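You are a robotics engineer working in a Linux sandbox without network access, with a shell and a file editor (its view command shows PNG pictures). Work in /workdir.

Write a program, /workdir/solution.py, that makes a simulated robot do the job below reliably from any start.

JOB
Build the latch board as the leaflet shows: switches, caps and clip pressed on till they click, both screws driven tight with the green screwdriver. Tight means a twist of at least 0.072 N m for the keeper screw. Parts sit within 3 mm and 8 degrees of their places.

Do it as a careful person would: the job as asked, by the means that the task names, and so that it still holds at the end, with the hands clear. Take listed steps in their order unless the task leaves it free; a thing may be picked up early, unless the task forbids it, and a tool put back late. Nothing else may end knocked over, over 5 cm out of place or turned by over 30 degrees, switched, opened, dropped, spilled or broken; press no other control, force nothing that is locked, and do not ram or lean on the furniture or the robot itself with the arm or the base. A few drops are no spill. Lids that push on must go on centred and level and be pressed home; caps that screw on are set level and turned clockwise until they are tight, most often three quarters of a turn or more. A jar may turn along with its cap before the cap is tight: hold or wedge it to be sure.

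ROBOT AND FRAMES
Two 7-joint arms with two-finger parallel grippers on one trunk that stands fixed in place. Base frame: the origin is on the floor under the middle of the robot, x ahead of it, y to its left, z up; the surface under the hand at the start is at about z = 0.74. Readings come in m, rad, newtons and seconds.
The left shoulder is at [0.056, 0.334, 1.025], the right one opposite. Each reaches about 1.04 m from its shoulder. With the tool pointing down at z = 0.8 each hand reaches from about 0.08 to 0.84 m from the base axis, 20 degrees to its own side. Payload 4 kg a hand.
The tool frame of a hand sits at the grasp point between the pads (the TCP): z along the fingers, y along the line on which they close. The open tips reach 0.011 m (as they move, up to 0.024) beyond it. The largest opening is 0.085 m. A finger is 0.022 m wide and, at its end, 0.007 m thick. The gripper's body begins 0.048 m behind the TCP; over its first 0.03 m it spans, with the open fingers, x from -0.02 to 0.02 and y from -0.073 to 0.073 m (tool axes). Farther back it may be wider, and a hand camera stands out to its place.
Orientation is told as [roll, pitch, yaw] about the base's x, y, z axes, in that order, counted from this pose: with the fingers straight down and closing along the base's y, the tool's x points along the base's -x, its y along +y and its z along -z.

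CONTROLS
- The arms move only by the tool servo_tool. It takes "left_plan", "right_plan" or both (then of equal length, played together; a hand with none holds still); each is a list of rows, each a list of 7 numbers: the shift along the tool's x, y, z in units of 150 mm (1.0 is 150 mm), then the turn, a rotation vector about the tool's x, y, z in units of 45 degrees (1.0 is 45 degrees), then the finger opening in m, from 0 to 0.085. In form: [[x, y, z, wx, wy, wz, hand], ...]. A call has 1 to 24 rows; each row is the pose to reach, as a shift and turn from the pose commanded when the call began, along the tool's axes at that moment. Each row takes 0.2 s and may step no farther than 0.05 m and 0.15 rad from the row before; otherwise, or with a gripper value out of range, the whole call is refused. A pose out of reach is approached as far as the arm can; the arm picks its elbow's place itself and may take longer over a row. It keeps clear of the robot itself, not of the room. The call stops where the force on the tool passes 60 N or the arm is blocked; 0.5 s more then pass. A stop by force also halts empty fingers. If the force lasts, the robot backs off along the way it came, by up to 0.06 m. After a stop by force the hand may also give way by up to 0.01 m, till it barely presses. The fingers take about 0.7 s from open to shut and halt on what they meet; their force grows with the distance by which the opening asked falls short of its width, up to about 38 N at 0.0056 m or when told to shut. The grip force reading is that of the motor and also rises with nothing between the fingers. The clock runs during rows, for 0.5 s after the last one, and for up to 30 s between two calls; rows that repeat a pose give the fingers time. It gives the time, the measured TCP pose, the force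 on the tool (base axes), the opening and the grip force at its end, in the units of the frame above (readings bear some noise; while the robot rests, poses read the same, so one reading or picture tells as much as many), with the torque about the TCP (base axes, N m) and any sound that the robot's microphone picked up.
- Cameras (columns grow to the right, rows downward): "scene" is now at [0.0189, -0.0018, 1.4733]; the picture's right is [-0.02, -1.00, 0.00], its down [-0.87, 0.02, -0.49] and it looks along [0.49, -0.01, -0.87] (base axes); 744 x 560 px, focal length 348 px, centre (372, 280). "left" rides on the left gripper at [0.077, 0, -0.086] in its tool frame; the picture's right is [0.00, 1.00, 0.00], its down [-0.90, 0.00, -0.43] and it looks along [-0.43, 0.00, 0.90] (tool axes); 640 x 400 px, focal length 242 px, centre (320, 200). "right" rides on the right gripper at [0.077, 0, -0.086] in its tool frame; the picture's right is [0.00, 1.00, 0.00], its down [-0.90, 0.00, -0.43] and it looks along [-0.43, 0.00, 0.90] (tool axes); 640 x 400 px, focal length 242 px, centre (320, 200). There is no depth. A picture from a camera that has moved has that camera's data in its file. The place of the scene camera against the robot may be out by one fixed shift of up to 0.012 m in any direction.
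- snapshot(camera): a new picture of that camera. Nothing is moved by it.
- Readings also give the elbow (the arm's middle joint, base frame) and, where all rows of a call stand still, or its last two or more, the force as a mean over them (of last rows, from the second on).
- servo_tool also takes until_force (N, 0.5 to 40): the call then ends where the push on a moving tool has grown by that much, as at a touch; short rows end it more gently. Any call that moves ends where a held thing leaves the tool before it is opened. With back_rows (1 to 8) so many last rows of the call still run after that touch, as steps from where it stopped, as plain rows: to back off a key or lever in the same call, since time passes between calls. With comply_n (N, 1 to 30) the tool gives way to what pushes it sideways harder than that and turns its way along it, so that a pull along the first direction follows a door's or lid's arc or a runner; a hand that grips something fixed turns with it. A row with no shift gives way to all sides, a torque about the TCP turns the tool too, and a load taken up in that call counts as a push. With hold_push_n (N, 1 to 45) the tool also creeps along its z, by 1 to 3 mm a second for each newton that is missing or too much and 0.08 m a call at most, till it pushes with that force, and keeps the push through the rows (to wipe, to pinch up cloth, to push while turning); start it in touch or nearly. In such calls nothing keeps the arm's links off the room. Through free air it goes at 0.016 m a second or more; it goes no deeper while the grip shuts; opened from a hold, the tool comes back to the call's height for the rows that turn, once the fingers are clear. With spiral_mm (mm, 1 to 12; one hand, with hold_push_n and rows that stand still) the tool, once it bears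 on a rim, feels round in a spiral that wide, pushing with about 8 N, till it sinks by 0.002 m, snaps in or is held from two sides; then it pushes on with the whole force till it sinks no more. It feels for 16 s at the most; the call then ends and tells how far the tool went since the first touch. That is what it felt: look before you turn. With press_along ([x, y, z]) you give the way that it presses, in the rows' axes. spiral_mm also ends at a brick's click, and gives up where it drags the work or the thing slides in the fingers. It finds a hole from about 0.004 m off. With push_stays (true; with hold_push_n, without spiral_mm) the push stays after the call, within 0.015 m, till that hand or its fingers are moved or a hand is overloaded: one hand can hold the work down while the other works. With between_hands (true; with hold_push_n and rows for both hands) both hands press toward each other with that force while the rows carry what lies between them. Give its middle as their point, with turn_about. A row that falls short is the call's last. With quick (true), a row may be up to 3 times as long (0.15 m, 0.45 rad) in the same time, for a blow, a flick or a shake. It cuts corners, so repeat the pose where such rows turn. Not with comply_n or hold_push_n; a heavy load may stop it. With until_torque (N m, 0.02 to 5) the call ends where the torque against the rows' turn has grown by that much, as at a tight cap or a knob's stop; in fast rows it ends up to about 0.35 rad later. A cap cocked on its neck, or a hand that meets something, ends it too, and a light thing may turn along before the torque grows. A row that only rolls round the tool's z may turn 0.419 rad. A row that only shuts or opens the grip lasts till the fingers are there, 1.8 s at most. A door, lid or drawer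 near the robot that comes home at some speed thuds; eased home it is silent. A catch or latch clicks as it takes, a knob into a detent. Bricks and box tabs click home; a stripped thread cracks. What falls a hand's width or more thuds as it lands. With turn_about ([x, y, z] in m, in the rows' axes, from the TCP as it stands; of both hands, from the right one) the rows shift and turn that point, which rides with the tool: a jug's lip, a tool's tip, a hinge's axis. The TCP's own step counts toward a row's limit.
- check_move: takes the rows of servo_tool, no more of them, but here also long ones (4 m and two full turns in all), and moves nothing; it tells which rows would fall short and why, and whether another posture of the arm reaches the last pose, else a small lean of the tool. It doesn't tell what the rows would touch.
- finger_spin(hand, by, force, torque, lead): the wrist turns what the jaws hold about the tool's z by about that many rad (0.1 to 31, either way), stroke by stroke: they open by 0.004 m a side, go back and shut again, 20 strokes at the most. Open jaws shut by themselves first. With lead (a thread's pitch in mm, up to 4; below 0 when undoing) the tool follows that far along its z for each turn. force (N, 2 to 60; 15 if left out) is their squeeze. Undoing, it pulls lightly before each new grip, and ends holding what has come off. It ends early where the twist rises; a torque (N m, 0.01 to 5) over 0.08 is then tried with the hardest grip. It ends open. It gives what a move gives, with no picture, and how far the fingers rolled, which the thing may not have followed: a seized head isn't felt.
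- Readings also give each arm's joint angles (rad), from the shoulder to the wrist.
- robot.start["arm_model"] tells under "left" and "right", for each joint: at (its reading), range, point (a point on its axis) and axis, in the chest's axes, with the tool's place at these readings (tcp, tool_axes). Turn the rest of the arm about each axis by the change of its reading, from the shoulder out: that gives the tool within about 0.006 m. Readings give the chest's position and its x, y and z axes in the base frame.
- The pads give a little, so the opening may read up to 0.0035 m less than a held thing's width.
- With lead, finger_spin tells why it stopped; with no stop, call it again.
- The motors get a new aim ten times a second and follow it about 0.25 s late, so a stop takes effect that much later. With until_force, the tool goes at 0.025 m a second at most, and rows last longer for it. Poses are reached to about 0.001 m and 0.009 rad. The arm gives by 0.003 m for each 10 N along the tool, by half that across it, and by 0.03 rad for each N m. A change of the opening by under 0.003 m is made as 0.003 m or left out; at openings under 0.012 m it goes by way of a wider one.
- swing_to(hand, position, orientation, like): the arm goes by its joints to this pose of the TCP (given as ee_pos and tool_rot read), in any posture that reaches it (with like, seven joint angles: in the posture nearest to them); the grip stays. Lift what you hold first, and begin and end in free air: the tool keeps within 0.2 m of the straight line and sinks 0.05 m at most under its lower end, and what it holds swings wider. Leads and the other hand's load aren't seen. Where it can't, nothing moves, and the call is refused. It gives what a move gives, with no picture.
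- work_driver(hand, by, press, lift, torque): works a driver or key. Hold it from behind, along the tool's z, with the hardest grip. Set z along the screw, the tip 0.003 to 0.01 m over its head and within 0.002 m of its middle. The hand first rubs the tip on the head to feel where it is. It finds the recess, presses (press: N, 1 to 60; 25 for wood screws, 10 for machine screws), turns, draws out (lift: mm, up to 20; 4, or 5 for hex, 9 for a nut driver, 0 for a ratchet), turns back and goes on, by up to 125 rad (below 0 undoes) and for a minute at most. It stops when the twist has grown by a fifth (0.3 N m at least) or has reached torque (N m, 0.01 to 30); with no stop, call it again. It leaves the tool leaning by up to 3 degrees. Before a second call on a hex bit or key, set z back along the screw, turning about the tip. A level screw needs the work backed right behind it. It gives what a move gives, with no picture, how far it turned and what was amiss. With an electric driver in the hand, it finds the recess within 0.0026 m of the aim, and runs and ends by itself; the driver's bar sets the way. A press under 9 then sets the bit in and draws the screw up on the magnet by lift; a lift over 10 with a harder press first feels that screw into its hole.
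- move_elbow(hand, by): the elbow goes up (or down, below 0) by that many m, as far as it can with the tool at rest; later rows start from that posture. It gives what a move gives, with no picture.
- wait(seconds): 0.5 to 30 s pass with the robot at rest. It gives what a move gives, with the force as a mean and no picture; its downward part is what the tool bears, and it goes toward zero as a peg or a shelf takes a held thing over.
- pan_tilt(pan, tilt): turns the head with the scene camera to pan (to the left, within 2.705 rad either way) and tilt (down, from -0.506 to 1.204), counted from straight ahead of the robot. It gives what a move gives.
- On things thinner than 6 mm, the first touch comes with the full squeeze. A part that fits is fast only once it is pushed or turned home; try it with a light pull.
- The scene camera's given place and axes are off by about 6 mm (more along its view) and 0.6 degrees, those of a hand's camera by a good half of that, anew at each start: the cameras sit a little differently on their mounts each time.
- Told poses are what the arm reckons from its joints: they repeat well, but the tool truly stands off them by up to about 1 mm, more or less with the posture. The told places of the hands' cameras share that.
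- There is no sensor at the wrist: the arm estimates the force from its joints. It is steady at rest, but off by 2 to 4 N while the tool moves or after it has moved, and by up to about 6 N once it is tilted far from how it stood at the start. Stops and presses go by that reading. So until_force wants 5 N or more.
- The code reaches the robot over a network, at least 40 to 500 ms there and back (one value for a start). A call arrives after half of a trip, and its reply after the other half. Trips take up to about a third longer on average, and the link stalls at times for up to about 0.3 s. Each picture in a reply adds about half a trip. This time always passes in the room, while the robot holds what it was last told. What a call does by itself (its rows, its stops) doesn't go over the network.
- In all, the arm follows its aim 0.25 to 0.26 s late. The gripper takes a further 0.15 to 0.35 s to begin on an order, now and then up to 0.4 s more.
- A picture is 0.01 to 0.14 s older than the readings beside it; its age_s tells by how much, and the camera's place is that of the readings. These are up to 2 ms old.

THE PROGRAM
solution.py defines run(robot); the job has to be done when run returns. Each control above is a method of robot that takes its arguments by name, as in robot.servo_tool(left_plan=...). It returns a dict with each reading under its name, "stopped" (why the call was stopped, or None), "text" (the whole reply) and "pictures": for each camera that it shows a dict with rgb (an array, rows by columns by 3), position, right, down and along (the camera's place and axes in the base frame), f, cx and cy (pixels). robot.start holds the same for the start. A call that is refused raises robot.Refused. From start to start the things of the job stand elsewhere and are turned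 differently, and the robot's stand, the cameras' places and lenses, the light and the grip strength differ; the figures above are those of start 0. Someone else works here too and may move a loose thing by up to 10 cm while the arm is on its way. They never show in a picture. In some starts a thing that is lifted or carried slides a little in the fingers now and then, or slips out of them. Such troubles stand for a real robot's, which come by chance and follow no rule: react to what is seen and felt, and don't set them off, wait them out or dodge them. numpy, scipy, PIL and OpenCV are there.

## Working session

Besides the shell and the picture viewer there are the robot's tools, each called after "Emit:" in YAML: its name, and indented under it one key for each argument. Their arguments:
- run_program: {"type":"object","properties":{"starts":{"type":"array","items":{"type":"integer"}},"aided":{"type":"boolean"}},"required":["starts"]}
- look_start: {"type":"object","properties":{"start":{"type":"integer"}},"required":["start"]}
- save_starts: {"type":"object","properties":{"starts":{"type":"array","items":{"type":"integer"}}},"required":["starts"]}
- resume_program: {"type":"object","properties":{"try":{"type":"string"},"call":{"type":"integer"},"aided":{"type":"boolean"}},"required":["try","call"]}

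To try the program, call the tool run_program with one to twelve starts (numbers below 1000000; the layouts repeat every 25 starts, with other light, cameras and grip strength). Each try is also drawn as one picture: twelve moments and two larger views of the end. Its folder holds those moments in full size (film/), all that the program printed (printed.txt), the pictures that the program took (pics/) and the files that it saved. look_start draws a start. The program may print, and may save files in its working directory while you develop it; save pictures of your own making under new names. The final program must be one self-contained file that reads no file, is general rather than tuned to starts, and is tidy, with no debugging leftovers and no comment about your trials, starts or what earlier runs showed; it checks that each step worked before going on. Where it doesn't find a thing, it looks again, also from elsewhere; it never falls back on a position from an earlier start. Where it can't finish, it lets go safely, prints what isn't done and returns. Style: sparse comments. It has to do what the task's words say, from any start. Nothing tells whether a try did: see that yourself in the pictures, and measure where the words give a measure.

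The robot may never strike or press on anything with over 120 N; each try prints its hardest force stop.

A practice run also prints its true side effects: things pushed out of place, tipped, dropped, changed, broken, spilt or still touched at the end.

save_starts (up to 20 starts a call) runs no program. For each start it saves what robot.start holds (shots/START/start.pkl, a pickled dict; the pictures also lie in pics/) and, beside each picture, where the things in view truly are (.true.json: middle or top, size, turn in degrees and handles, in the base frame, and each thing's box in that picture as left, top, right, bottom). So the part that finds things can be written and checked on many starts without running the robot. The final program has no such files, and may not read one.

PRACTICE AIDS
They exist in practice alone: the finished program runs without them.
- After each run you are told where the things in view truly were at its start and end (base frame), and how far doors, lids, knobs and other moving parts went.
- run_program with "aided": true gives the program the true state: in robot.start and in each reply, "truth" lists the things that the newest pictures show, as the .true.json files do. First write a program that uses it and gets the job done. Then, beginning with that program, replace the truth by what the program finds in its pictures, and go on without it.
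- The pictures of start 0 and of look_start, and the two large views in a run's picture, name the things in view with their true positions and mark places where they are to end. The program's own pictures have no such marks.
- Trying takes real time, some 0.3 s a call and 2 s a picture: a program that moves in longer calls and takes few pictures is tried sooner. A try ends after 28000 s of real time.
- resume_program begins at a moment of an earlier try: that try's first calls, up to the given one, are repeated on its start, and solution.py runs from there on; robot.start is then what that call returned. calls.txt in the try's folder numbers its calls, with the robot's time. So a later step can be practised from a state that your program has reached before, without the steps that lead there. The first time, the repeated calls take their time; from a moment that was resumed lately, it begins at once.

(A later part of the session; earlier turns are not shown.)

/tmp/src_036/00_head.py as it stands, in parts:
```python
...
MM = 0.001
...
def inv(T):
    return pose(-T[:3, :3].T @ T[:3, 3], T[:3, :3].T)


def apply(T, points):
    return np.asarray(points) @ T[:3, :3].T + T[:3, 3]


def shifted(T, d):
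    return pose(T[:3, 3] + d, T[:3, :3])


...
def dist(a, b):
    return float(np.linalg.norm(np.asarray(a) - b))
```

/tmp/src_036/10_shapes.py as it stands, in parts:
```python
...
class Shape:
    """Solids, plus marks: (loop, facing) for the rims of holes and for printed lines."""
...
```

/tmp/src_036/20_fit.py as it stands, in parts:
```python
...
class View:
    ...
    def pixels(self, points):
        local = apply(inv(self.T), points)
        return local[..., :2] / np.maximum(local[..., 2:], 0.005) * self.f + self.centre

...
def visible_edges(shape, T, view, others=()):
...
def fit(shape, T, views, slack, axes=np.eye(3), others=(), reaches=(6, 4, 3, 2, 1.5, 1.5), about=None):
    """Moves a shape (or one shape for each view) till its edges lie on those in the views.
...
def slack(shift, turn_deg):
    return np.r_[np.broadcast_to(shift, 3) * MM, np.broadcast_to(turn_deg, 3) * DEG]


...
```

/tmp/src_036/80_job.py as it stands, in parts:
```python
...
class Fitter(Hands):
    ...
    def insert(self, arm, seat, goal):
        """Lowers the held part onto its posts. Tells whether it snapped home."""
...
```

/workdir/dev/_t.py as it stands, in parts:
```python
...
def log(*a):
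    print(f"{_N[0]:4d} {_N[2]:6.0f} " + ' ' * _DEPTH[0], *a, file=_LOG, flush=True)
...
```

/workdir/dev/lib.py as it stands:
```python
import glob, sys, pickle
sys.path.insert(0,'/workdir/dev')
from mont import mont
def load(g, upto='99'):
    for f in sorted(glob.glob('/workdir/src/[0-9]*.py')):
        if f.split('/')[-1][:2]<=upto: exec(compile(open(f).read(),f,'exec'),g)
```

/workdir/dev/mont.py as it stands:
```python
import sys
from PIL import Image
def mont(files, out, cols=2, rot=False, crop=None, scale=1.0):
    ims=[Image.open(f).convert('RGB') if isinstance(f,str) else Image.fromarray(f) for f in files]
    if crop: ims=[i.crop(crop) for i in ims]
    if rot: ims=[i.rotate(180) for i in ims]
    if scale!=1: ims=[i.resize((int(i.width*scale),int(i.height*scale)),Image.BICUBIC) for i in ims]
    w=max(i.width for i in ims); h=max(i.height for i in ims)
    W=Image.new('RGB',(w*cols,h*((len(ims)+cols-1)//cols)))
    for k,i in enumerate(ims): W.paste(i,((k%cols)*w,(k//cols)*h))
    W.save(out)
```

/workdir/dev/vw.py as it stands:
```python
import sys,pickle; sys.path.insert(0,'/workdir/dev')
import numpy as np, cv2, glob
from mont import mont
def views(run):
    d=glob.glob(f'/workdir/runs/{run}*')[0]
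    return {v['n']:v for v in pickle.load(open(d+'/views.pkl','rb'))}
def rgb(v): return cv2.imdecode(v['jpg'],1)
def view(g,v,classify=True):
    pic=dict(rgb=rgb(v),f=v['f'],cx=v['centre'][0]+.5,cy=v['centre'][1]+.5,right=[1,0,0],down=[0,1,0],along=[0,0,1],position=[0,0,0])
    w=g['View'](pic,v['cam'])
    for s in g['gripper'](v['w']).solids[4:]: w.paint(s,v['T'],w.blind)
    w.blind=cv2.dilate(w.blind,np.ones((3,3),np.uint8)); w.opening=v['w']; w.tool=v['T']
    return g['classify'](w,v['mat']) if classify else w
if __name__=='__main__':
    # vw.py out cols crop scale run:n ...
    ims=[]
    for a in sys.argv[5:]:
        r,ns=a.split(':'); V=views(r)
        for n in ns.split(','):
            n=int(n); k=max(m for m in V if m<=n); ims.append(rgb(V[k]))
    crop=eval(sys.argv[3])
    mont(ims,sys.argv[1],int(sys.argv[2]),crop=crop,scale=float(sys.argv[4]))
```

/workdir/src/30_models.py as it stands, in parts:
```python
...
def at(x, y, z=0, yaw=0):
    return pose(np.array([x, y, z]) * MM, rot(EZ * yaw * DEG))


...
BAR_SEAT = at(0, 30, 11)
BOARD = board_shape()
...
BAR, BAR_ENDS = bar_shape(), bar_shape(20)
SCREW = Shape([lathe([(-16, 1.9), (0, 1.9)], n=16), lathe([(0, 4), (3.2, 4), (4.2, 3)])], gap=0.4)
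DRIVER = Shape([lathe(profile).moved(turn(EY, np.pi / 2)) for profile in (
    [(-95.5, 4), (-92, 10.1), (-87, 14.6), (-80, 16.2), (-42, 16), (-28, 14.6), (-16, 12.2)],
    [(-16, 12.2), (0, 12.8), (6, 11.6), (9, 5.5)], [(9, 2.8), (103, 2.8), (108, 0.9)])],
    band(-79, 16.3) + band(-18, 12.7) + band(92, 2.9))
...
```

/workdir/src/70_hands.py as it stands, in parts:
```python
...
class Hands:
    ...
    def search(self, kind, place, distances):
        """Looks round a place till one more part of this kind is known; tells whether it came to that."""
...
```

View /tmp/a.png

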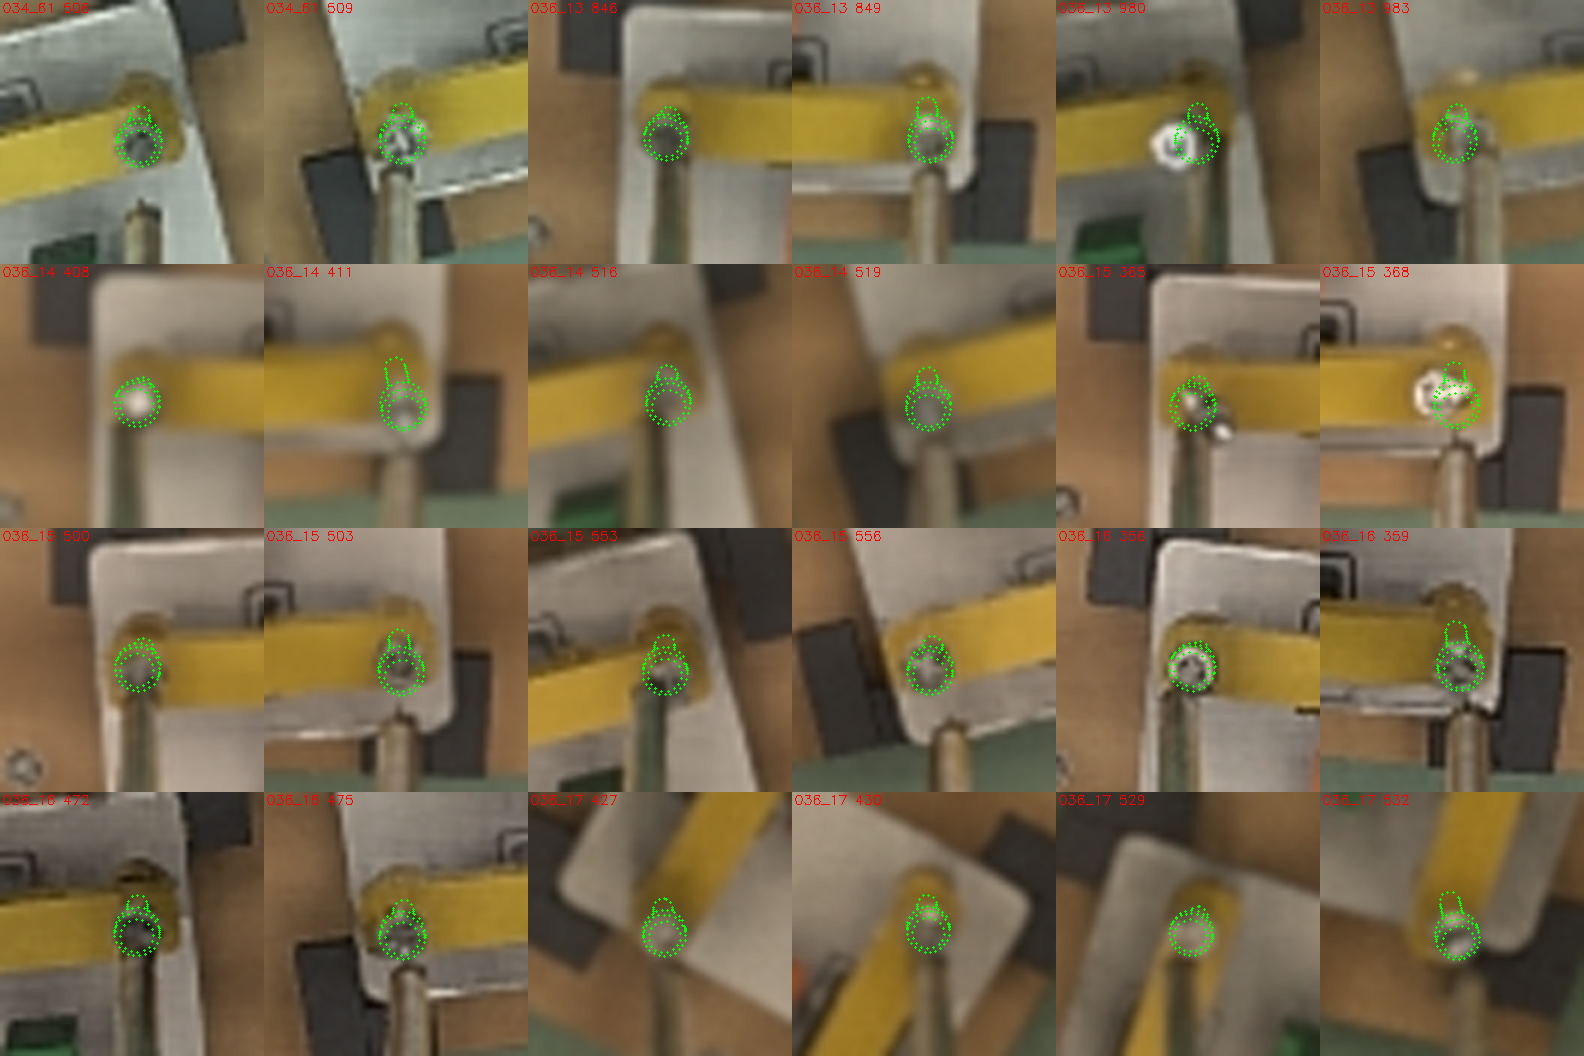

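```bash
cd /workdir; export OMP_NUM_THREADS=1; cat > /tmp/h2.py <<'E'
import sys; sys.path.insert(0,'dev')
from lib import *; load(globals())
from vw import *
np.set_printoptions(precision=1,suppress=True,linewidth=200)
D=[v for v in pickle.load(open('/tmp/drv.pkl','rb')) if v['k']==1]
HEAD=Shape([SCREW.solids[1]],gap=0.4)
out=[]
for v in D:
    B=v['board']; P=B@at(v['seat'],30,24); ws=[]
    for a in v['aim']:
        w=view(globals(),a,False)
        Bv=B
        for _ in range(2): Bv,_=fit(BOARD,Bv,[w],slack([1.5,1.5,0.3],[0.02,0.02,0.5]),about=P[:3,3])
        F=B@inv(Bv); w.T=F@w.T; w.drv=F@a['T']@a['load'][1]; ws.append(w)
    others=[(DRIVER,w.drv) for w in ws[-1:]]
    res=[]
    for x,y in itertools.product(np.arange(-4.5,4.6,1.5),repeat=2):
        if np.hypot(x,y)>5: continue
        T,f=fit(HEAD,shifted(P,np.array([x,y,0])*MM),ws,slack([1,1,0.3],0.01),reaches=(2,1.5,1.5))
        res.append((f,(T-P)[:3,3]*1000))
    res.sort(key=lambda r:-r[0]); T0,f0=fit(HEAD,P,ws,slack([1,1,0.3],0.01),reaches=(2,1.5,1.5))
    alt=next((r for r in res if dist(r[1],res[0][1])>1.5))
    tr=[t for t in v['truth'] or [] if 'keeper screw' in t['name'] and dist(t['centre'],P[:3,3])<0.03]
    print(v['run'],v['n'],f"nom {f0:.2f}",(T0-P)[:3,3]*1000,f"best {res[0][0]:.2f}",res[0][1],f"alt {alt[0]:.2f}",alt[1],[(t['tilt'],t['foot_top_z'][1],(np.array(t['centre'])-P[:3,3])[:2]*1000) for t in tr])
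E
python /tmp/h2.py
```

```text
028_start7 85 nom 0.39 [-0.4 -0.1  0.1] best 0.39 [-0.4 -0.1  0.1] alt 0.31 [0.8 0.9 0. ] [(0, 0.778, array([-1. ,  0.2]))]
028_start7 187 nom 0.45 [-0.  -0.5  0.1] best 0.45 [-0.  -0.5  0.1] alt 0.32 [1.7 1.2 0. ] [(0, 0.778, array([-0.6,  1.1]))]
029_start50 425 nom 0.43 [-0.3  0.4  0. ] best 0.43 [-0.3  0.4  0. ] alt 0.34 [ 0.7 -1.  -0. ] [(0, 0.778, array([0.5, 0. ]))]
029_start50 529 nom 0.50 [-0.   0.5  0. ] best 0.50 [-0.   0.5  0. ] alt 0.35 [-0.7 -1.   0.1] [(0, 0.778, array([-0.6, -0.4]))]
029_start52 398 nom 0.40 [0.  0.2 0. ] best 0.40 [0.  0.2 0. ] alt 0.30 [-1.   1.4 -0. ] [(0, 0.778, array([-0., -0.]))]
029_start52 502 nom 0.44 [-0.1  0.2  0. ] best 0.44 [-0.1  0.2  0. ] alt 0.39 [ 1.8 -0.7 -0. ] [(0, 0.778, array([-0.9,  0.5]))]
029_start53 505 nom 0.59 [-0.2  0.1  0.1] best 0.61 [-1.   0.8 -0. ] alt 0.51 [ 0.1 -1.1 -0. ] [(0, 0.778, array([ 0.1, -0.5]))]
029_start53 556 nom 0.55 [-0.2 -0.3  0. ] best 0.57 [-0.9 -0.5  0. ] alt 0.45 [ 0.3  1.5 -0. ] [(0, 0.776, array([-0.9, -1. ]))]
029_start53 696 nom 0.66 [-0.1  0.1 -0.2] best 0.66 [-0.2 -0.2 -0.2] alt 0.45 [-1.8 -1.2 -0. ] [(0, 0.774, array([0. , 0.3]))]
029_start55 415 nom 0.56 [-0.1  0.6  0. ] best 0.56 [-0.  -1.1 -0. ] alt 0.56 [-0.1  0.6  0. ] [(0, 0.778, array([-0.1,  0.3]))]
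029_start55 517 nom 0.48 [0.1 0.1 0.1] best 0.49 [1.1 0.  0. ] alt 0.48 [-0.3 -1.1 -0.1] [(0, 0.778, array([-0.6, -0.4]))]
029_start56 364 nom 0.39 [ 0.2  0.  -0. ] best 0.39 [ 0.2  0.  -0. ] alt 0.35 [-4.8  0.4  0. ] [(0, 0.778, array([-0.3,  0.5]))]
029_start56 470 nom 0.44 [ 0.1  0.  -0. ] best 0.44 [ 0.1  0.  -0. ] alt 0.36 [-1.3  1.3  0. ] [(0, 0.778, array([-0.6, -0.5]))]
029_start58 372 nom 0.42 [ 0.1 -0.4  0. ] best 0.42 [ 0.1 -0.4  0. ] alt 0.34 [-0.6  1.1 -0. ] [(0, 0.778, array([0. , 0.9]))]
029_start58 479 nom 0.38 [ 0.6 -0.4 -0. ] best 0.39 [ 1.7 -0.4 -0. ] alt 0.26 [ 3.5 -3.8 -0. ] [(0, 0.778, array([-0.6,  0.9]))]
029_start60 467 nom 0.42 [ 0.1 -0.1  0. ] best 0.42 [ 0.3 -0.   0. ] alt 0.34 [-1.  -1.3  0. ] [(0, 0.778, array([-0. , -0.9]))]
029_start60 569 nom 0.34 [ 0.  -0.2  0. ] best 0.44 [-2.5 -0.2  0. ] alt 0.40 [-4.6 -1.3 -0. ] [(1, 0.778, array([ 0.2, -0.6]))]
034_start50 410 nom 0.45 [-0.3 -0.2  0.1] best 0.45 [-0.3 -0.2  0.1] alt 0.37 [ 1.  1. -0.] [(0, 0.778, array([0.3, 0.1]))]
034_start50 461 nom 0.52 [-0.2  0.2  0. ] best 0.52 [-0.2  0.2  0. ] alt 0.36 [ 1.2 -1.  -0. ] [(0, 0.776, array([ 0.5, -0.5]))]
034_start50 538 nom 0.46 [-0.1  0.2  0. ] best 0.48 [-0.5 -0.4  0.1] alt 0.34 [-0.1  1.1 -0. ] [(0, 0.778, array([-0.4,  0.1]))]
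034_start53 452 nom 0.53 [-0.1  0.   0.1] best 0.53 [-0.1  0.   0.1] alt 0.42 [1.4 0.1 0. ] [(0, 0.778, array([-0.9, -0. ]))]
034_start53 586 nom 0.58 [-0.   0.2  0.1] best 0.58 [-0.   0.2  0.1] alt 0.33 [ 3.1  0.7 -0. ] [(0, 0.778, array([-1.5, -1.3]))]
034_start59 396 nom 0.47 [-0.6 -0.3  0. ] best 0.47 [-0.6 -0.3  0. ] alt 0.33 [ 1.5 -1.   0. ] [(0, 0.778, array([0.5, 0.3]))]
034_start59 493 nom 0.42 [ 0.1  0.  -0. ] best 0.42 [ 0.1  0.  -0. ] alt 0.35 [ 2.4 -0.1 -0. ] [(0, 0.778, array([-0.2, -0.8]))]
034_start60 480 nom 0.51 [-0.1  0.2  0. ] best 0.51 [-0.1  0.2  0. ] alt 0.48 [ 1.1 -0.8 -0. ] [(0, 0.778, array([ 0. , -0.2]))]
034_start60 591 nom 0.44 [ 0.1 -0.4 -0. ] best 0.44 [ 0.1 -0.4 -0. ] alt 0.41 [ 2.8 -0.2 -0. ] [(0, 0.778, array([-0.8, -1. ]))]
034_start61 404 nom 0.48 [-0.  -0.7  0. ] best 0.48 [-0.  -0.7  0. ] alt 0.43 [ 1.   2.2 -0. ] [(0, 0.778, array([ 0.7, -0.1]))]
034_start61 510 nom 0.47 [-0.4  0.1 -0. ] best 0.47 [-0.4  0.1 -0. ] alt 0.38 [-1.4 -1.6 -0. ] [(0, 0.778, array([0.6, 0.5]))]
036_start13 850 nom 0.41 [-0.1  0.7  0. ] best 0.42 [-0.4  0.8  0. ] alt 0.35 [-2.   1.1  0. ] []
036_start13 984 nom 0.16 [-0.6 -0.5 -0. ] best 0.54 [-0.5  3.9  0.1] alt 0.45 [1.2 4.7 0. ] []
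036_start14 412 nom 0.29 [-0.1 -0.3  0. ] best 0.34 [-1.8  0.8 -0. ] alt 0.30 [3.2 2.3 0. ] []
036_start14 520 nom 0.33 [-0.1  0.6 -0. ] best 0.37 [3.  0.3 0. ] alt 0.34 [ 0.2  1.1 -0. ] []
036_start15 369 nom 0.24 [ 0.2 -0.3 -0. ] best 0.45 [-1.6 -3.9  0. ] alt 0.40 [-0.   2.5  0. ] []
036_start15 504 nom 0.39 [-0.3 -0.9 -0. ] best 0.48 [-1.5 -0.8 -0. ] alt 0.31 [-4.6 -1.   0. ] []
036_start15 557 nom 0.48 [-0.6  0.1  0. ] best 0.50 [-1.2 -0.   0. ] alt 0.47 [-2.7  0.3 -0. ] []
036_start16 360 nom 0.50 [-0.2 -0.1  0. ] best 0.50 [-0.2 -0.1  0. ] alt 0.36 [-2.6  1.   0. ] []
036_start16 476 nom 0.46 [-0.4 -0.1  0. ] best 0.46 [-0.4 -0.1  0. ] alt 0.40 [ 1.1 -0.3 -0. ] []
036_start17 431 nom 0.43 [-0.1  0.6  0. ] best 0.43 [-0.1  0.6  0. ] alt 0.24 [-1.9  0.2 -0. ] []
036_start17 533 nom 0.48 [-0.4 -0.   0.1] best 0.48 [-0.6 -0.   0.1] alt 0.26 [-3.   1.2 -0. ] []
```

```bash
cd /workdir; for s in 15 13; do echo == $s; awk '/install  <screw/{p=1} / drive /{p=0} p' runs/036_start$s/log.txt | grep -vE "measure_board|plan|find|inspect" | cut -c1-200 | head -70; done
```

```text
== 15
 281    489  install  <screw -94,30>
 281    489   align_bar  <keeper bar 0,30>
 283    492   take  screw ..
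 286    502    = approach <screw r0 [ 488.9 -102.4] yaw-158 s0.88>
 286    502    pick  <screw r0 [ 488.9 -102.4] yaw-158 s0.88> <T L w8/20 lean1 roll0 st0.0 ->-1 g[-6.5  0.  20.9]>
 288    505     . l 6 {'until_force': 6} [ 475.6 -107.9  764.1] F [-0.7  1.   3. ] Mz0.15 w19.5 stopped in row 6 (left hand): FORCE
 290    508   = take <T L w8/20 lean1 roll0 st0.0 ->-1 g[-6.5  0.  20.9]>
 290    508   insert  L <screw -94,30> [672.9  15.6 775.1][  0.2   0.  -90. ]
 292    512    = measure_hold pic292 ok True d[-0.3 -0.1 -0. ] r[0.  0.2 0.4]
 292    512    thread_bar  L <screw -94,30> pic292 [673.5  34.9 786.9][ 76.6 -76.3  64.2]
 294    515     . l 5 {'until_force': 5} [673.8  34.4 791.7] F [-0.8 -1.8  3.1] Mz0.37 w8.7 
 295    516    = thread_bar [673.5  34.9 786.9][ 76.6 -76.3  64.2]
 296    518    . l 5 {'until_force': 6} [674.   34.7 788. ] F [-3.1  0.1  8.8] Mz0.52 w8.7 
 296    518   = insert False
 299    521   = verify pic299 NONE
 302    530   = verify pic302 [0. 0. 0.] r[0. 0. 0.]
 302    530  install  <screw 94,30>
 302    530   align_bar  <keeper bar 0,30>
 304    532   take  screw ..
 306    536    = approach <screw r0 [ 698.5 -247.2] yaw134 s0.91>
 306    536    pick  <screw r0 [ 698.5 -247.2] yaw134 s0.91> <T R w8/20 lean1 roll0 st0.0 ->-1 g[-6.5  0.  20.9]>
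 308    540     . r 5 {'until_force': 6} [ 688.4 -236.5  765. ] F [-3.5  0.1  4.8] Mz0.35 w20.4 
 310    543   = take <T R w8/20 lean1 roll0 st0.0 ->-1 g[-6.5  0.  20.9]>
 310    543   insert  R <screw 94,30> [ 672.8 -172.6  774.6][-0.   0.2 90. ]
 312    547    = measure_hold pic312 ok True d[0.4 0.2 0. ] r[-0.   0.4 -1.2]
 312    547    thread_bar  R <screw 94,30> pic312 [ 673.5 -192.3  785.5][-77.6 -75.8 -63.2]
 314    550     . r 5 {'until_force': 5} [ 673.9 -190.7  790.7] F [0.3 0.3 0. ] Mz0.26 w8.7 
 315    551    = thread_bar [ 673.5 -192.3  785.5][-77.6 -75.8 -63.2]
 316    553    . r 5 {'until_force': 6} [ 673.3 -192.4  785.6] F [-1.4  1.2  1.6] Mz0.31 w8.7 
 316    553   = insert False
 319    556   = verify pic319 [0. 0. 0.] r[0. 0. 0.]
 319    556  lose  <screwdriver r0 [ 514.1 -340.6] yaw91 s0.91>
 319    556   search  screwdriver [ 514.1 -340.6  752.5] (0.26 0.2 0.26)
 321    560   = search True
== 13
 698   1668  install  <screw -94,30>
 698   1668   align_bar  <keeper bar 0,30>
 700   1672   take  screw ..
 703   1683    = approach <screw r0 [ 473.9 -139.7] yaw-109 s0.91>
 703   1683    pick  <screw r0 [ 473.9 -139.7] yaw-109 s0.91> <T L w8/20 lean1 roll0 st0.0 ->-1 g[-6.5  0.  20.9]>
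 705   1688     . l 6 {'until_force': 6} [ 469.4 -153.1  764.2] F [ 0.8 -0.8  1. ] Mz0.02 w20.0 stopped in row 6 (left hand): FORCE
 707   1692   = take <T L w8/20 lean1 roll0 st0.0 ->-1 g[-6.5  0.  20.9]>
 707   1692   insert  L <screw -94,30> [675.5  14.1 775.4][  0.2  -0.1 -90. ]
 709   1696    = measure_hold pic709 ok True d[-0.5 -0.5 -0. ] r[-0.   0.  -0.4]
 709   1696    thread_bar  L <screw -94,30> pic709 [673.5  34.9 787.4][ 76.1 -77.1  64.5]
 711   1700     . l 5 {'until_force': 5} [673.   36.  792.3] F [-1.1 -2.5 -2.5] Mz0.04 w8.8 
 712   1701    = thread_bar [673.5  34.9 787.4][ 76.1 -77.1  64.5]
 713   1704    . l 5 {'until_force': 6} [673.4  34.8 788.8] F [-1.3 -2.6 -1. ] Mz0.15 w8.8 stopped in row 5 (left hand): FORCE
 713   1704   = insert False
 716   1707   = verify pic716 [0. 0. 0.] r[0. 0. 0.]
 716   1707  install  <screw 94,30>
 716   1707   align_bar  <keeper bar 0,30>
 719   1717   take  screw ..
 719   1717     search  screw [ 847.5 -517.5  740. ] (0.171 0.171)
 723   1728     = search False
 723   1728     search  screw [ 607.6 -296.5  740. ] (0.171 0.171)
 727   1738     = search False
 727   1738     survey 
 756   1818    = approach <screw r0 [731.  -23.7] yaw69 s0.81>
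 756   1818    pick  <screw r0 [731.  -23.7] yaw69 s0.81> <T R w8/20 lean19 roll0 st0.0 ->0 g[ 7.5  0.  21.6]>
 758   1823     . r 6 {'until_force': 6} [734.4 -16.5 768.2] F [ 0.9 -0.9 -1.8] Mz0.04 w19.6 stopped in row 6 (right hand): FORCE
 760   1827    lay_down  R [465.5   1.5 744.3][-109.1   14.4  127.7] 0
 761   1829     . r 17  [671.1 -12.  819.9] F [ 1.7 -0.4 -1.7] Mz0.22 w0.0 stopped in row 5 (right hand): the held thing left the tool
 761   1829    !! lay_down Dropped the screw slipped out
 761   1829   !! take Dropped the screw slipped out
 761   1829  !! install Dropped the screw slipped out
 761   1829  recover  the screw slipped out
 761   1829   retrieve  screw [671.8 -21.5 740. ]
 761   1829    search  screw [671.8 -21.5 740. ] (0.26 0.2)
 763   1832    = search True
 763   1832   = retrieve True
 763   1832  install  <screw 94,30>
 763   1832   align_bar  <keeper bar 0,30>
 767   1846    . r 12 {'until_force': 6} [676.1 -76.6 787.7] F [ 1.6 -0.9 -1.5] Mz0.01 w23.6 
 769   1851    . r 10 {'until_force': 10} [675.5 -80.2 788. ] F [ 2.2  0.2 -1.1] Mz-0.03 w12.4 
 773   1858   take  screw ..
 775   1862    = approach <screw r0 [720.7 -38.2] yaw46 s0.94>
 775   1862    pick  <screw r0 [720.7 -38.2] yaw46 s0.94> <T R w8/20 lean14 roll0 st0.0 ->0 g[-7.   0.  21.5]>
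 777   1867     . r 5 {'until_force': 6} [727.8 -31.5 768. ] F [ 1.  -0.5 -0.7] Mz0.09 w20.4 stopped in row 5 (right hand): FORCE
 779   1871    lay_down  R [465.5   1.5 744.3][-109.1   14.4  127.7] 0
 781   1878     . r 6 {'until_force': 6} [461.9   2.8 767.6] F [ 1.2 -0.3 -1.7] Mz0.01 w8.8 stopped in row 6 (right hand): FORCE
 786   1885    = approach <screw r0 [471.7  -0.3] yaw166 s0.92>
 786   1885    pick  <screw r0 [471.7  -0.3] yaw166 s0.92> <T R w8/20 lean1 roll0 st0.0 ->-1 g[-6.5  0.  20.9]>
 788   1890     . r 5 {'until_force': 6} [458.2   4.  765.5] F [ 0.7 -0.1 -0.7] Mz0.12 w19.6 stopped in row 5 (right hand): FORCE
 790   1893   = take <T R w8/20 lean1 roll0 st0.0 ->-1 g[-6.5  0.  20.9]>
 790   1893   insert  R <screw 94,30> [ 675.1 -175.3  775.4][ 0.1  0.2 89.8]
 792   1898    = measure_hold pic792 ok True d[-0.  -0.2  0. ] r[-0.   0.2 -0.8]
 792   1898    thread_bar  R <screw 94,30> pic792 [ 674.9 -195.2  787. ][-77.3 -76.1 -63.4]
 794   1903     . r 5 {'until_force': 5} [ 674.  -196.5  792. ] F [ 2.1  0.9 -5.6] Mz0.10 w8.8 
 795   1904    = thread_bar [ 674.9 -195.2  787. ][-77.3 -76.1 -63.4]
 796   1906    . r 5 {'until_force': 6} [ 675.7 -195.4  787.9] F [ 2.3 -0.9 -1.8] Mz0.35 w8.8 
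 796   1906   = insert False
 799   1910   = verify pic799 NONE
 801   1916   = verify pic801 [0. 0. 0.] r[0. 0. 0.]
 801   1916  lose  <screwdriver r0 [ 464.6 -291.3] yaw60 s0.91>
 801   1916   search  screwdriver [ 464.6 -291.3  752.5] (0.26 0.2 0.26)
 803   1920   = search True
```

```bash
cd /workdir; export OMP_NUM_THREADS=1; cat > /tmp/h3.py <<'E'
import sys; sys.path.insert(0,'dev')
from lib import *; load(globals())
from vw import *
ims=[]
for run,n,x in [('036_start15',299,-94),('036_start15',302,-94),('036_start15',319,94),('036_start13',716,-94),('036_start13',799,94),('036_start13',801,94)]:
    V=views(run); v=V[n]; nxt=V[min(k for k in V if k>n)]
    w=view(globals(),v,False); Pv=nxt['board']@at(x,30,24)
    S=4;c=w.pixels(Pv[:3,3]); x0,y0=int(c[0])-50,int(c[1])-50
    im=cv2.resize(rgb(v)[y0:y0+100,x0:x0+100],None,fx=S,fy=S,interpolation=cv2.INTER_CUBIC); raw=im.copy()
    for sh,T,col in ((SCREW,Pv,(0,255,0)),(BAR,nxt['board']@BAR_SEAT,(255,0,0))):
        for u in w.pixels(apply(T,sh.points[visible_edges(sh,T,w)][::2])): cv2.circle(im,tuple(np.rint((u-[x0,y0]+.5)*S-.5).astype(int)),1,col,-1)
    ims+=[raw,im]
mont(ims,'/tmp/a.png',4)
E
python /tmp/h3.py
```

```text
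(no output)
```

View /tmp/a.png

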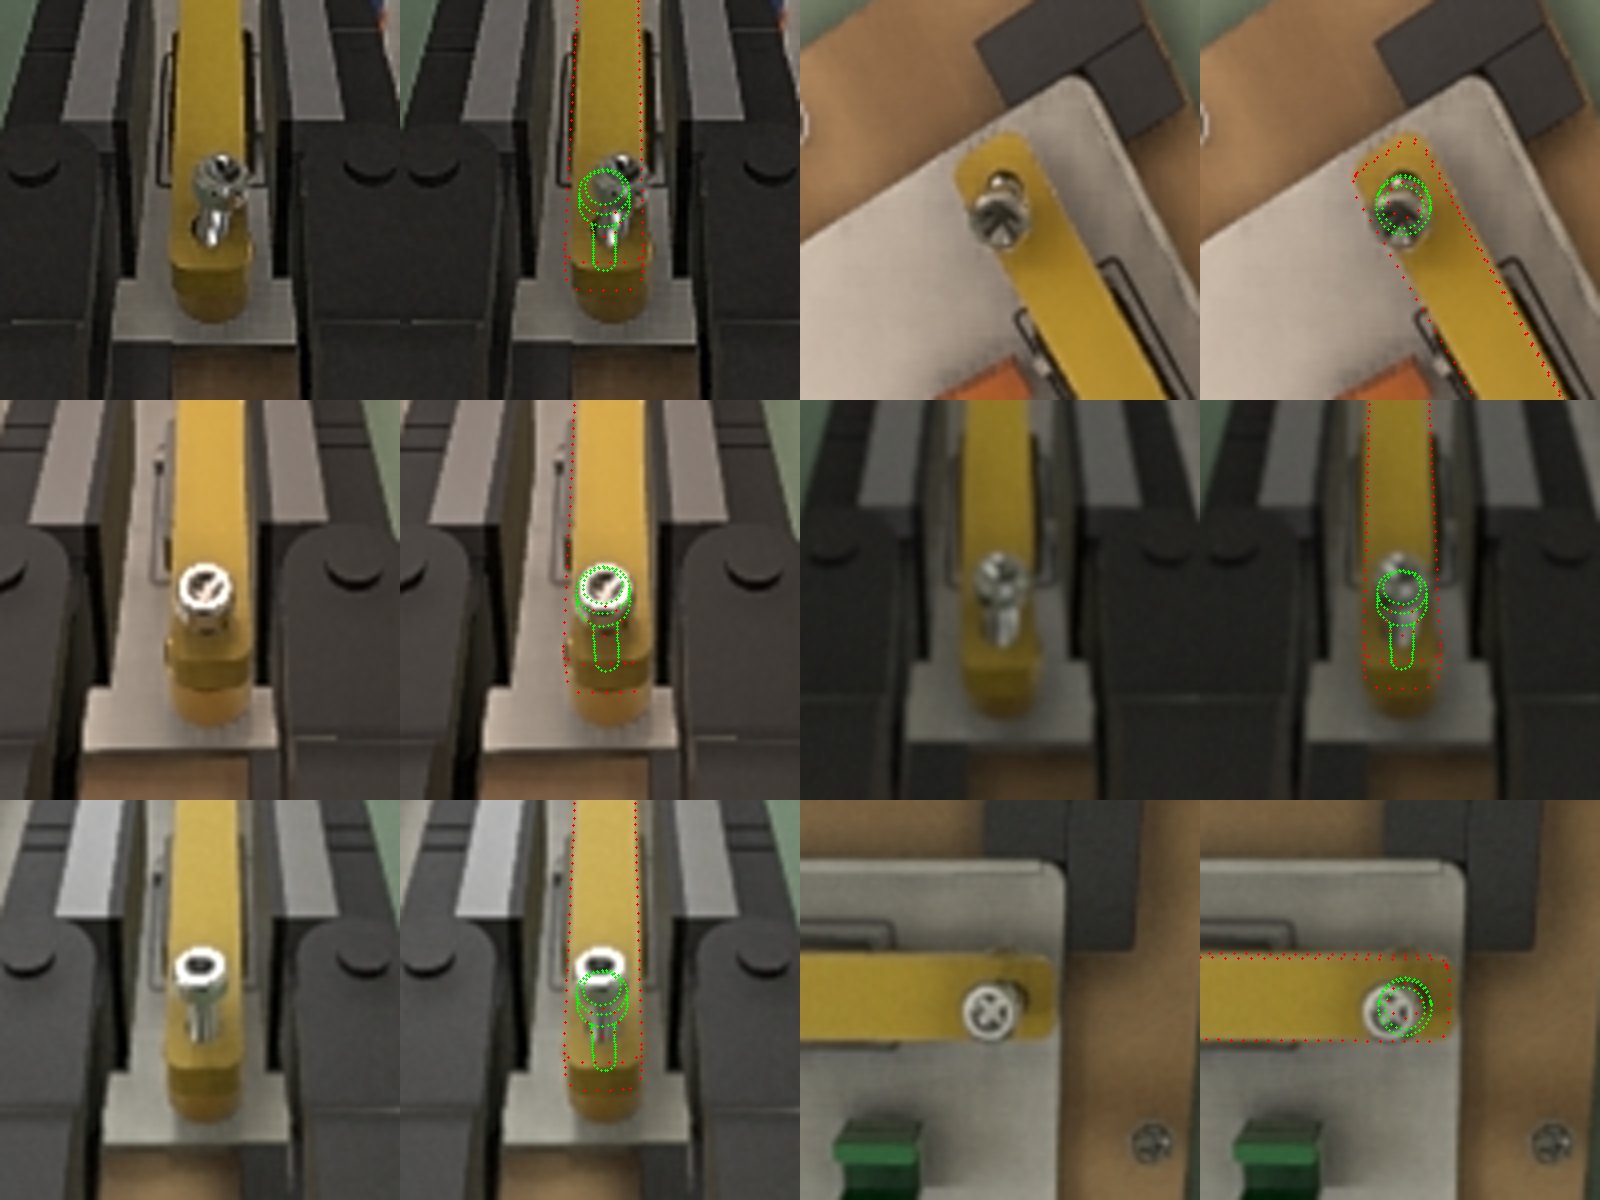

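```bash
cd /workdir; export OMP_NUM_THREADS=1; cat > /tmp/h4.py <<'E'
import sys; sys.path.insert(0,'dev')
from lib import *; load(globals())
from vw import *
ims=[]
for run,n,x in [('036_start15',292,-94),('036_start15',312,94),('036_start13',709,-94),('036_start13',792,94)]:
    V=views(run); v=V[n]; nxt=V[min(k for k in V if k>n)]
    w=view(globals(),v,False); Pv=v['T']@v['load'][1]
    S=4;c=w.pixels(Pv[:3,3]); x0,y0=int(c[0])-50,int(c[1])-25
    im=cv2.resize(rgb(v)[y0:y0+100,x0:x0+100],None,fx=S,fy=S,interpolation=cv2.INTER_CUBIC); raw=im.copy()
    for sh,T,col in ((SCREW,Pv,(0,255,0)),(BAR,nxt['board']@BAR_SEAT,(255,0,0))):
        for u in w.pixels(apply(T,sh.points[visible_edges(sh,T,w)][::2])): cv2.circle(im,tuple(np.rint((u-[x0,y0]+.5)*S-.5).astype(int)),1,col,-1)
    ims+=[raw,im]
mont(ims,'/tmp/a.png',4)
E
python /tmp/h4.py; for r in runs/0{29,34,35,36}_*; do echo -n "$r: "; grep -A3 "= thread_bar" $r/log.txt | grep -E "= thread_bar|until_force|spiral" | sed -E 's/.*thread_bar \[ *([-0-9.]+) +([-0-9.]+) +([-0-9.]+)\].*/plan \3/; s/.*\} \[ *[-0-9.]+ +[-0-9.]+ +([0-9.]+) *\] F \[ *[-0-9.]+ +[-0-9.]+ +([-0-9.]+) *\].*w[0-9.]+ ?(.{0,7}).*/got \1 F\2 \3/' | tr '\n' ' '; echo; done
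```

```text
runs/029_start50: plan 786.6 got 785.2 F2.5  plan 786.4 got 786. F5.9  
runs/029_start52: plan 787.1 got 786.1 F3.8  plan 787.5 got 785.5 F3.2  
runs/029_start53: plan 785.5 got 784.3 F5.4  plan 785.2 got 785.3 F3.3  
runs/029_start55: plan 786.6 got 785.7 F2.3  plan 788.5 got 786.9 F-0.2  
runs/029_start56: plan 786.5 got 786. F4.4  plan 785.1 got 785. F1.3  
runs/029_start58: plan 787.4 got 786.3 F3.3  plan 783.6 got 788.1 F-3.1 stopped got 784.9 F-1.9 the rig 
runs/029_start59: 
runs/029_start60: plan 785.7 got 789.2 F1.8 stopped got 785.8 F0.9 the lef plan 784.7 got 785.3 F5.3  
runs/029_start61: plan 786.5 got 789.6 F-0.9 stopped got 785.6 F-0.3 the lef 
runs/034_start50: plan 786.8 got 785.3 F2.   361    623    = thread_bar [672.6 -44.2 785. ][-77.5 -75.1 -63. ] got 785.3 F5.5  
runs/034_start53: plan 786.7 got 785.6 F4.6  plan 786.3 got 784.5 F1.3  
runs/034_start59:  333    638    = thread_bar [673.2  83.9 786. ][ 76.3 -76.4  64.6] got 785.7 F2.8  plan 784.7 got 785.4 F2.2  
runs/034_start60: plan 784.5 got 785. F4.7  plan 785.5 got 789.1 F2.1 stopped got 785.6 F2.1 the rig 
runs/034_start61: plan 786.1 got 785.6 F1.5  plan 785.9 got 788.6 F1.7 stopped got 785.4 F2.4 the rig 
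runs/035_start78: 
runs/035_start81: plan 786.5 got 785.4 F4.5  
runs/036_start12: 
runs/036_start13: plan 787.4 got 788.8 F-1. stopped  795   1904    = thread_bar [ 674.9 -195.2  787. ][-77.3 -76.1 -63.4] got 787.9 F-1.8  
runs/036_start14: plan 785.4 got 785. F5.7  plan 787.5 got 786.4 F1.  
runs/036_start15: plan 786.9 got 788. F8.8  plan 785.5 got 785.6 F1.6  
runs/036_start16: plan 787.3 got 789.7 F-0.5 stopped got 786. F1.6 the lef plan 785.3 got 785.1 F6.7  
runs/036_start17: plan 786.6 got 786.1 F1.4  plan 785.1 got 785.4 F2.6  
```

View /tmp/a.png

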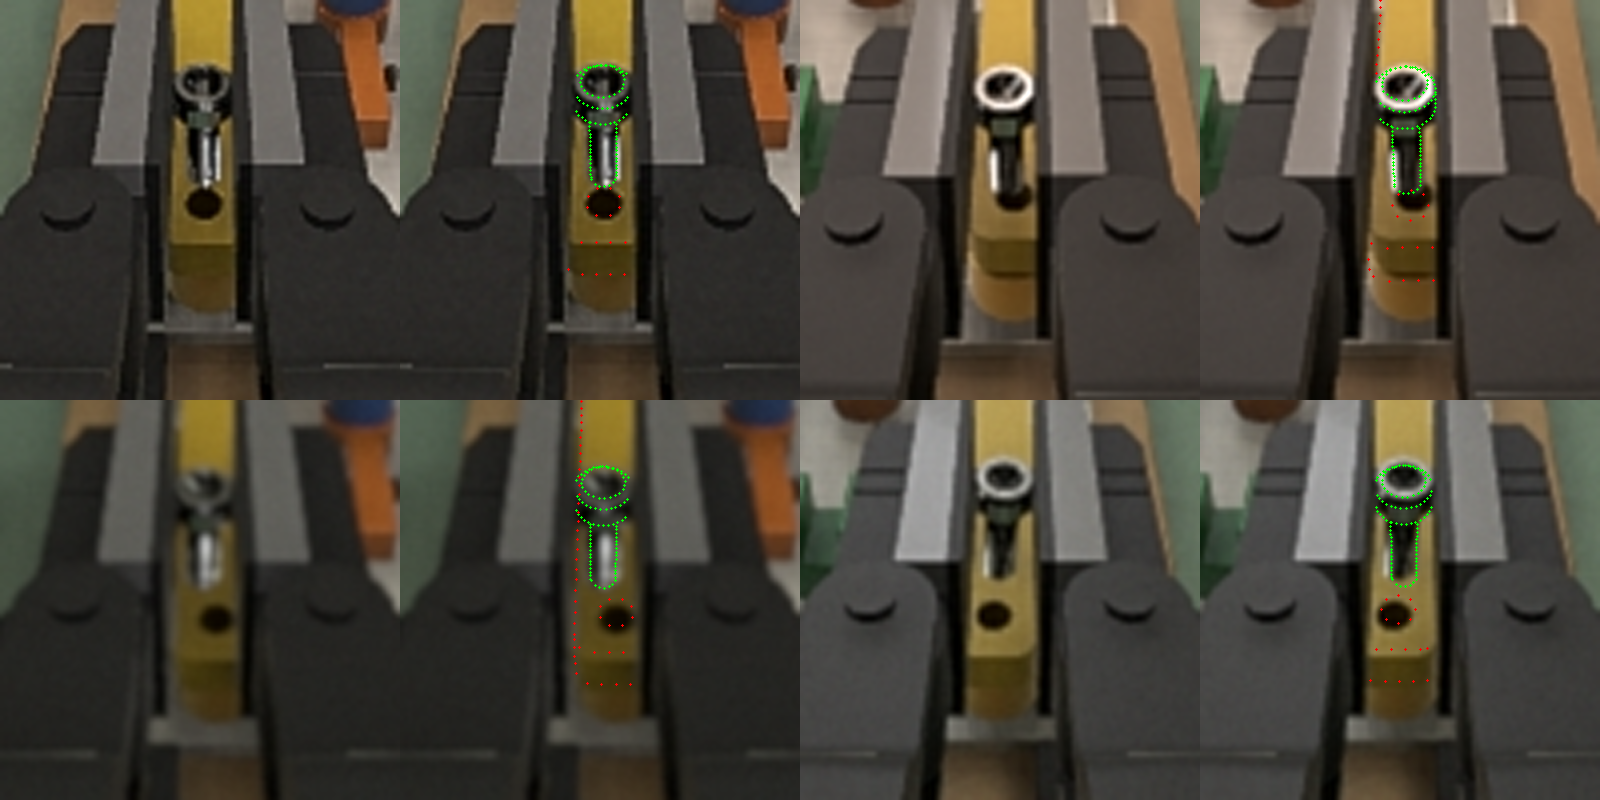

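```bash
cd /workdir; python - <<'E'
import glob,re
for f in sorted(glob.glob('runs/0[23]*/log.txt')):
    cur=None;out=[];st=[]
    for l in open(f):
        if re.search(r' drive  <',l):
            if cur: out.append(cur)
            cur=[];st=[]
        if cur is None: continue
        m=re.search(r" (\d+) \{'hold_push_n': 10, 'until_torque': ([\d.]+)\}",l)
        if m:
            s=re.search(r'stopped in row (\d+).*torque grew',l)
            if s: st.append(('a' if m[2]=='0.3' else 'b')+str(int(s[1])+(24 if m[2]=='0.3' and m[1]=='11' else 0)))
        m=re.search(r'report +(\d+) \[ *([-\d.]+) +([-\d.]+) +([-\d.]+) *\] (\w+)',l)
        if m: cur.append(f"{-float(m[4]):.1f}"+(''.join(st) and '('+''.join(st)+')')); st=[]
    if cur: out.append(cur)
    for c in out: print(f[5:16],' '.join(c))
E
```

```text
020_start0/ 1.9 7.4
020_start0/ 10.1(b13)
020_start0/ 10.2(b3)
020_start0/ 10.1(b3)
020_start0/ 2.3 2.2
020_start0/ 5.0(b3b4) 5.5(b4) 5.4(b4)
020_start0/ 5.0(b9) 4.8(b12)
020_start0/ 5.0(b8) 5.1(b3)
020_start2/ 1.1 0.5 2.3 3.4 4.1 4.3 5.1 5.3(b10) 5.3(b6) 5.4(b6) 1.5(b7b6b7)
020_start2/ 1.7(b7) 1.3(b8) 1.4(b3)
020_start2/ 2.5(b4)
020_start2/ 21.9
020_start2/ 21.9
020_start2/ 22.0
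020_start2/ 22.0
020_start3/ 6.9 7.0(b9)
020_start3/ 2.2(b7b4)
020_start3/ 2.4(b6b5)
020_start3/ 1.1(b7)
020_start5/ 3.1 5.7(b6) 1.7(b7b7b2b3)
020_start5/ 1.8(b4b4) 2.1(b5b5b5b6)
020_start5/ 1.9(b7) 2.9(b2b3b3b3b3b4b4b4b5) -0.2(b5b5)
021_start0/ 4.3
021_start0/ 5.2
021_start0/ 5.9
021_start0/ 6.7
021_start0/ 6.9
021_start0/ 12.9
021_start0/ 32.1
021_start0/ 13.1
021_start6/ 0.4 1.3 1.9 3.0 3.5 4.4 5.5 6.2 6.2(a7b5)
021_start6/ 3.3 3.8 4.1 4.6 4.7 5.4 3.1 5.3 5.6 3.6 7.0(a18b4)
024_start1/ 3.4 4.0 4.5 5.1 5.6 6.3 7.1 7.5 7.7(a11b5)
024_start1/ 6.7 7.5 9.0 6.6
024_start1/ 5.6 9.1 6.8 9.4
024_start1/ 6.2(a34b4)
024_start4/ 1.1 5.3 5.9 3.6 6.2 4.7
024_start4/ 7.4 8.2 7.9(a24b3)
024_start4/ 4.3 6.9 6.3 7.9 8.3 9.2
024_start4/ 7.5 8.1 8.3(a20b6)
024_start7/ 0.8 1.2 1.8 2.4 3.0 3.5 4.3 4.9 4.6(a9b4)
024_start7/ 1.2 3.9 1.7 5.3 6.1 6.5 7.4 4.3
024_start7/ 6.3 7.2 7.3(a3) 7.7 7.7(a4b5)
028_start7/ 3.0 3.3 4.0 4.6 5.2 5.9 6.0 6.8 6.7(a9b4)
028_start7/ 1.8 1.9 2.6 3.6 3.8 4.2 4.9 5.5 5.8(a30b5)
029_start50 1.2 2.7 3.2 3.3 3.9 4.4 5.4 5.9 6.0(a11b4)
029_start50 2.5 3.1 3.4 3.9(a34) 4.7 5.2(a31) 5.7 6.6 6.6(a19b5)
029_start52 1.6 2.3 2.6 3.4 4.0 4.7 5.2 5.8 5.9(a12b4)
029_start52 2.7 3.4 3.9 4.4 5.0 5.4 6.0 6.7 6.7(a12b4)
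029_start53 1.3 1.5 2.3
029_start53 4.9 2.6 7.9 4.3 4.8 1.3 4.3 1.6 1.6 3.9 6.0 5.1 3.1
029_start53 7.2(a33b4)
029_start55 1.6 2.2 2.8 3.2 3.9 4.6(a35) 5.0 5.5 5.7(a16b3)
029_start55 1.4 -1.5 1.6 2.4 -0.4 2.8 3.3 3.9 4.5 5.3 5.5(a34b4)
029_start56 1.9 3.0 3.6 3.7 1.1 4.6 5.4 5.9 6.4 6.9(a9b4)
029_start56 2.7 3.1 3.8 4.2 4.6 5.6 6.4 6.7 6.7(a5b5)
029_start58 2.4 3.3 0.4 3.8 3.9 4.6 4.9 5.6 5.9 6.5(a30b3)
029_start58 2.5 2.6 2.8 2.4 4.5 4.7 5.4 6.2 6.3(a23b4)
029_start60 2.7 3.3 3.8 4.3 5.4 5.4 5.8 6.5 6.9(a14b3)
029_start60 3.7 4.1 5.2 5.7 6.8 7.4 8.0 8.4(a35b3)
034_start50 1.2 1.1 1.9
034_start50 5.0 5.1 5.7 6.4 7.1 7.4(a12b4)
034_start50 1.7 2.6 2.8 3.5 4.1 4.6 5.1 6.1 5.9(a9b4)
034_start53 1.9 2.5 2.6 2.7 4.5 3.6 4.8 4.9 4.6(a11b4)
034_start53 1.6 2.4 3.1 3.6 4.2 5.0 5.7 6.2 6.3(a9b3)
034_start59 3.0 3.5 4.3 4.7 6.0 5.8 6.6 7.4 7.6(a17b4)
034_start59 4.9 4.8 6.3 6.5 6.9 7.4 8.9 8.8 8.7(a9b4)
034_start60 3.3 3.8 4.0 0.8 4.9 5.0 5.5 6.3 6.9(a35) 7.1(a9b5)
034_start60 2.3 3.2 3.5 4.0 4.5 5.5 5.1(a17) 6.1 6.5(a31b3)
034_start61 3.1 3.6 4.4 5.3 5.4 6.2 6.8 6.3 4.6 7.5(a21b4)
034_start61 5.3 5.8 6.2 7.0 7.4 8.1 9.0 10.3 7.3 10.2(a16b3)
036_start13 2.8 2.3 3.2 3.9 4.2(a6) 1.2(a10) 5.4 5.6 8.2 6.1 4.4 4.0 7.3(a30b4)
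036_start13 5.2 2.0 8.2(a34) -1.8(a35) 4.4 3.1 7.1 28.8 7.7(a27) 7.8 8.0 8.5 8.4(a16b5)
036_start14 2.5 3.1(a21) 4.2 4.6 4.9(a29) 5.6 4.8 6.2 7.0 7.2(a28b3)
036_start14 3.5 4.1 4.5(a21) 4.9 5.7(a8) 6.1 6.2 7.5 7.7 7.9(a7) 3.4(a13b4)
036_start15 27.1 -1.5 -4.7 -0.7 0.3 -2.3 1.3(a28) -1.6 -1.7 2.0 2.9 -0.2 3.1
036_start15 0.5(a31) 1.2 13.6 3.6(a15b4)
036_start15 -1.0 -0.4 -0.0 0.8 1.4 2.2 2.9 3.1 2.1(a12b4) 3.4 2.7(a17b4) 17.7 22.5
036_start16 1.1 1.4 2.1 2.4 3.2 3.6 1.0 4.6 1.8 5.2 5.2(a33b3)
036_start16 2.1 2.3 2.9 3.2 4.1 4.6 4.7 5.4 5.9(a7b4)
036_start17 2.6 3.5(a35) 3.6 5.1 5.8 6.5 7.5 8.2 7.4(a8b5)
036_start17 3.7(a29) 3.2 4.2 4.7(a15) 5.4 5.6 5.0 6.5 7.1 7.1(a29b4)
```

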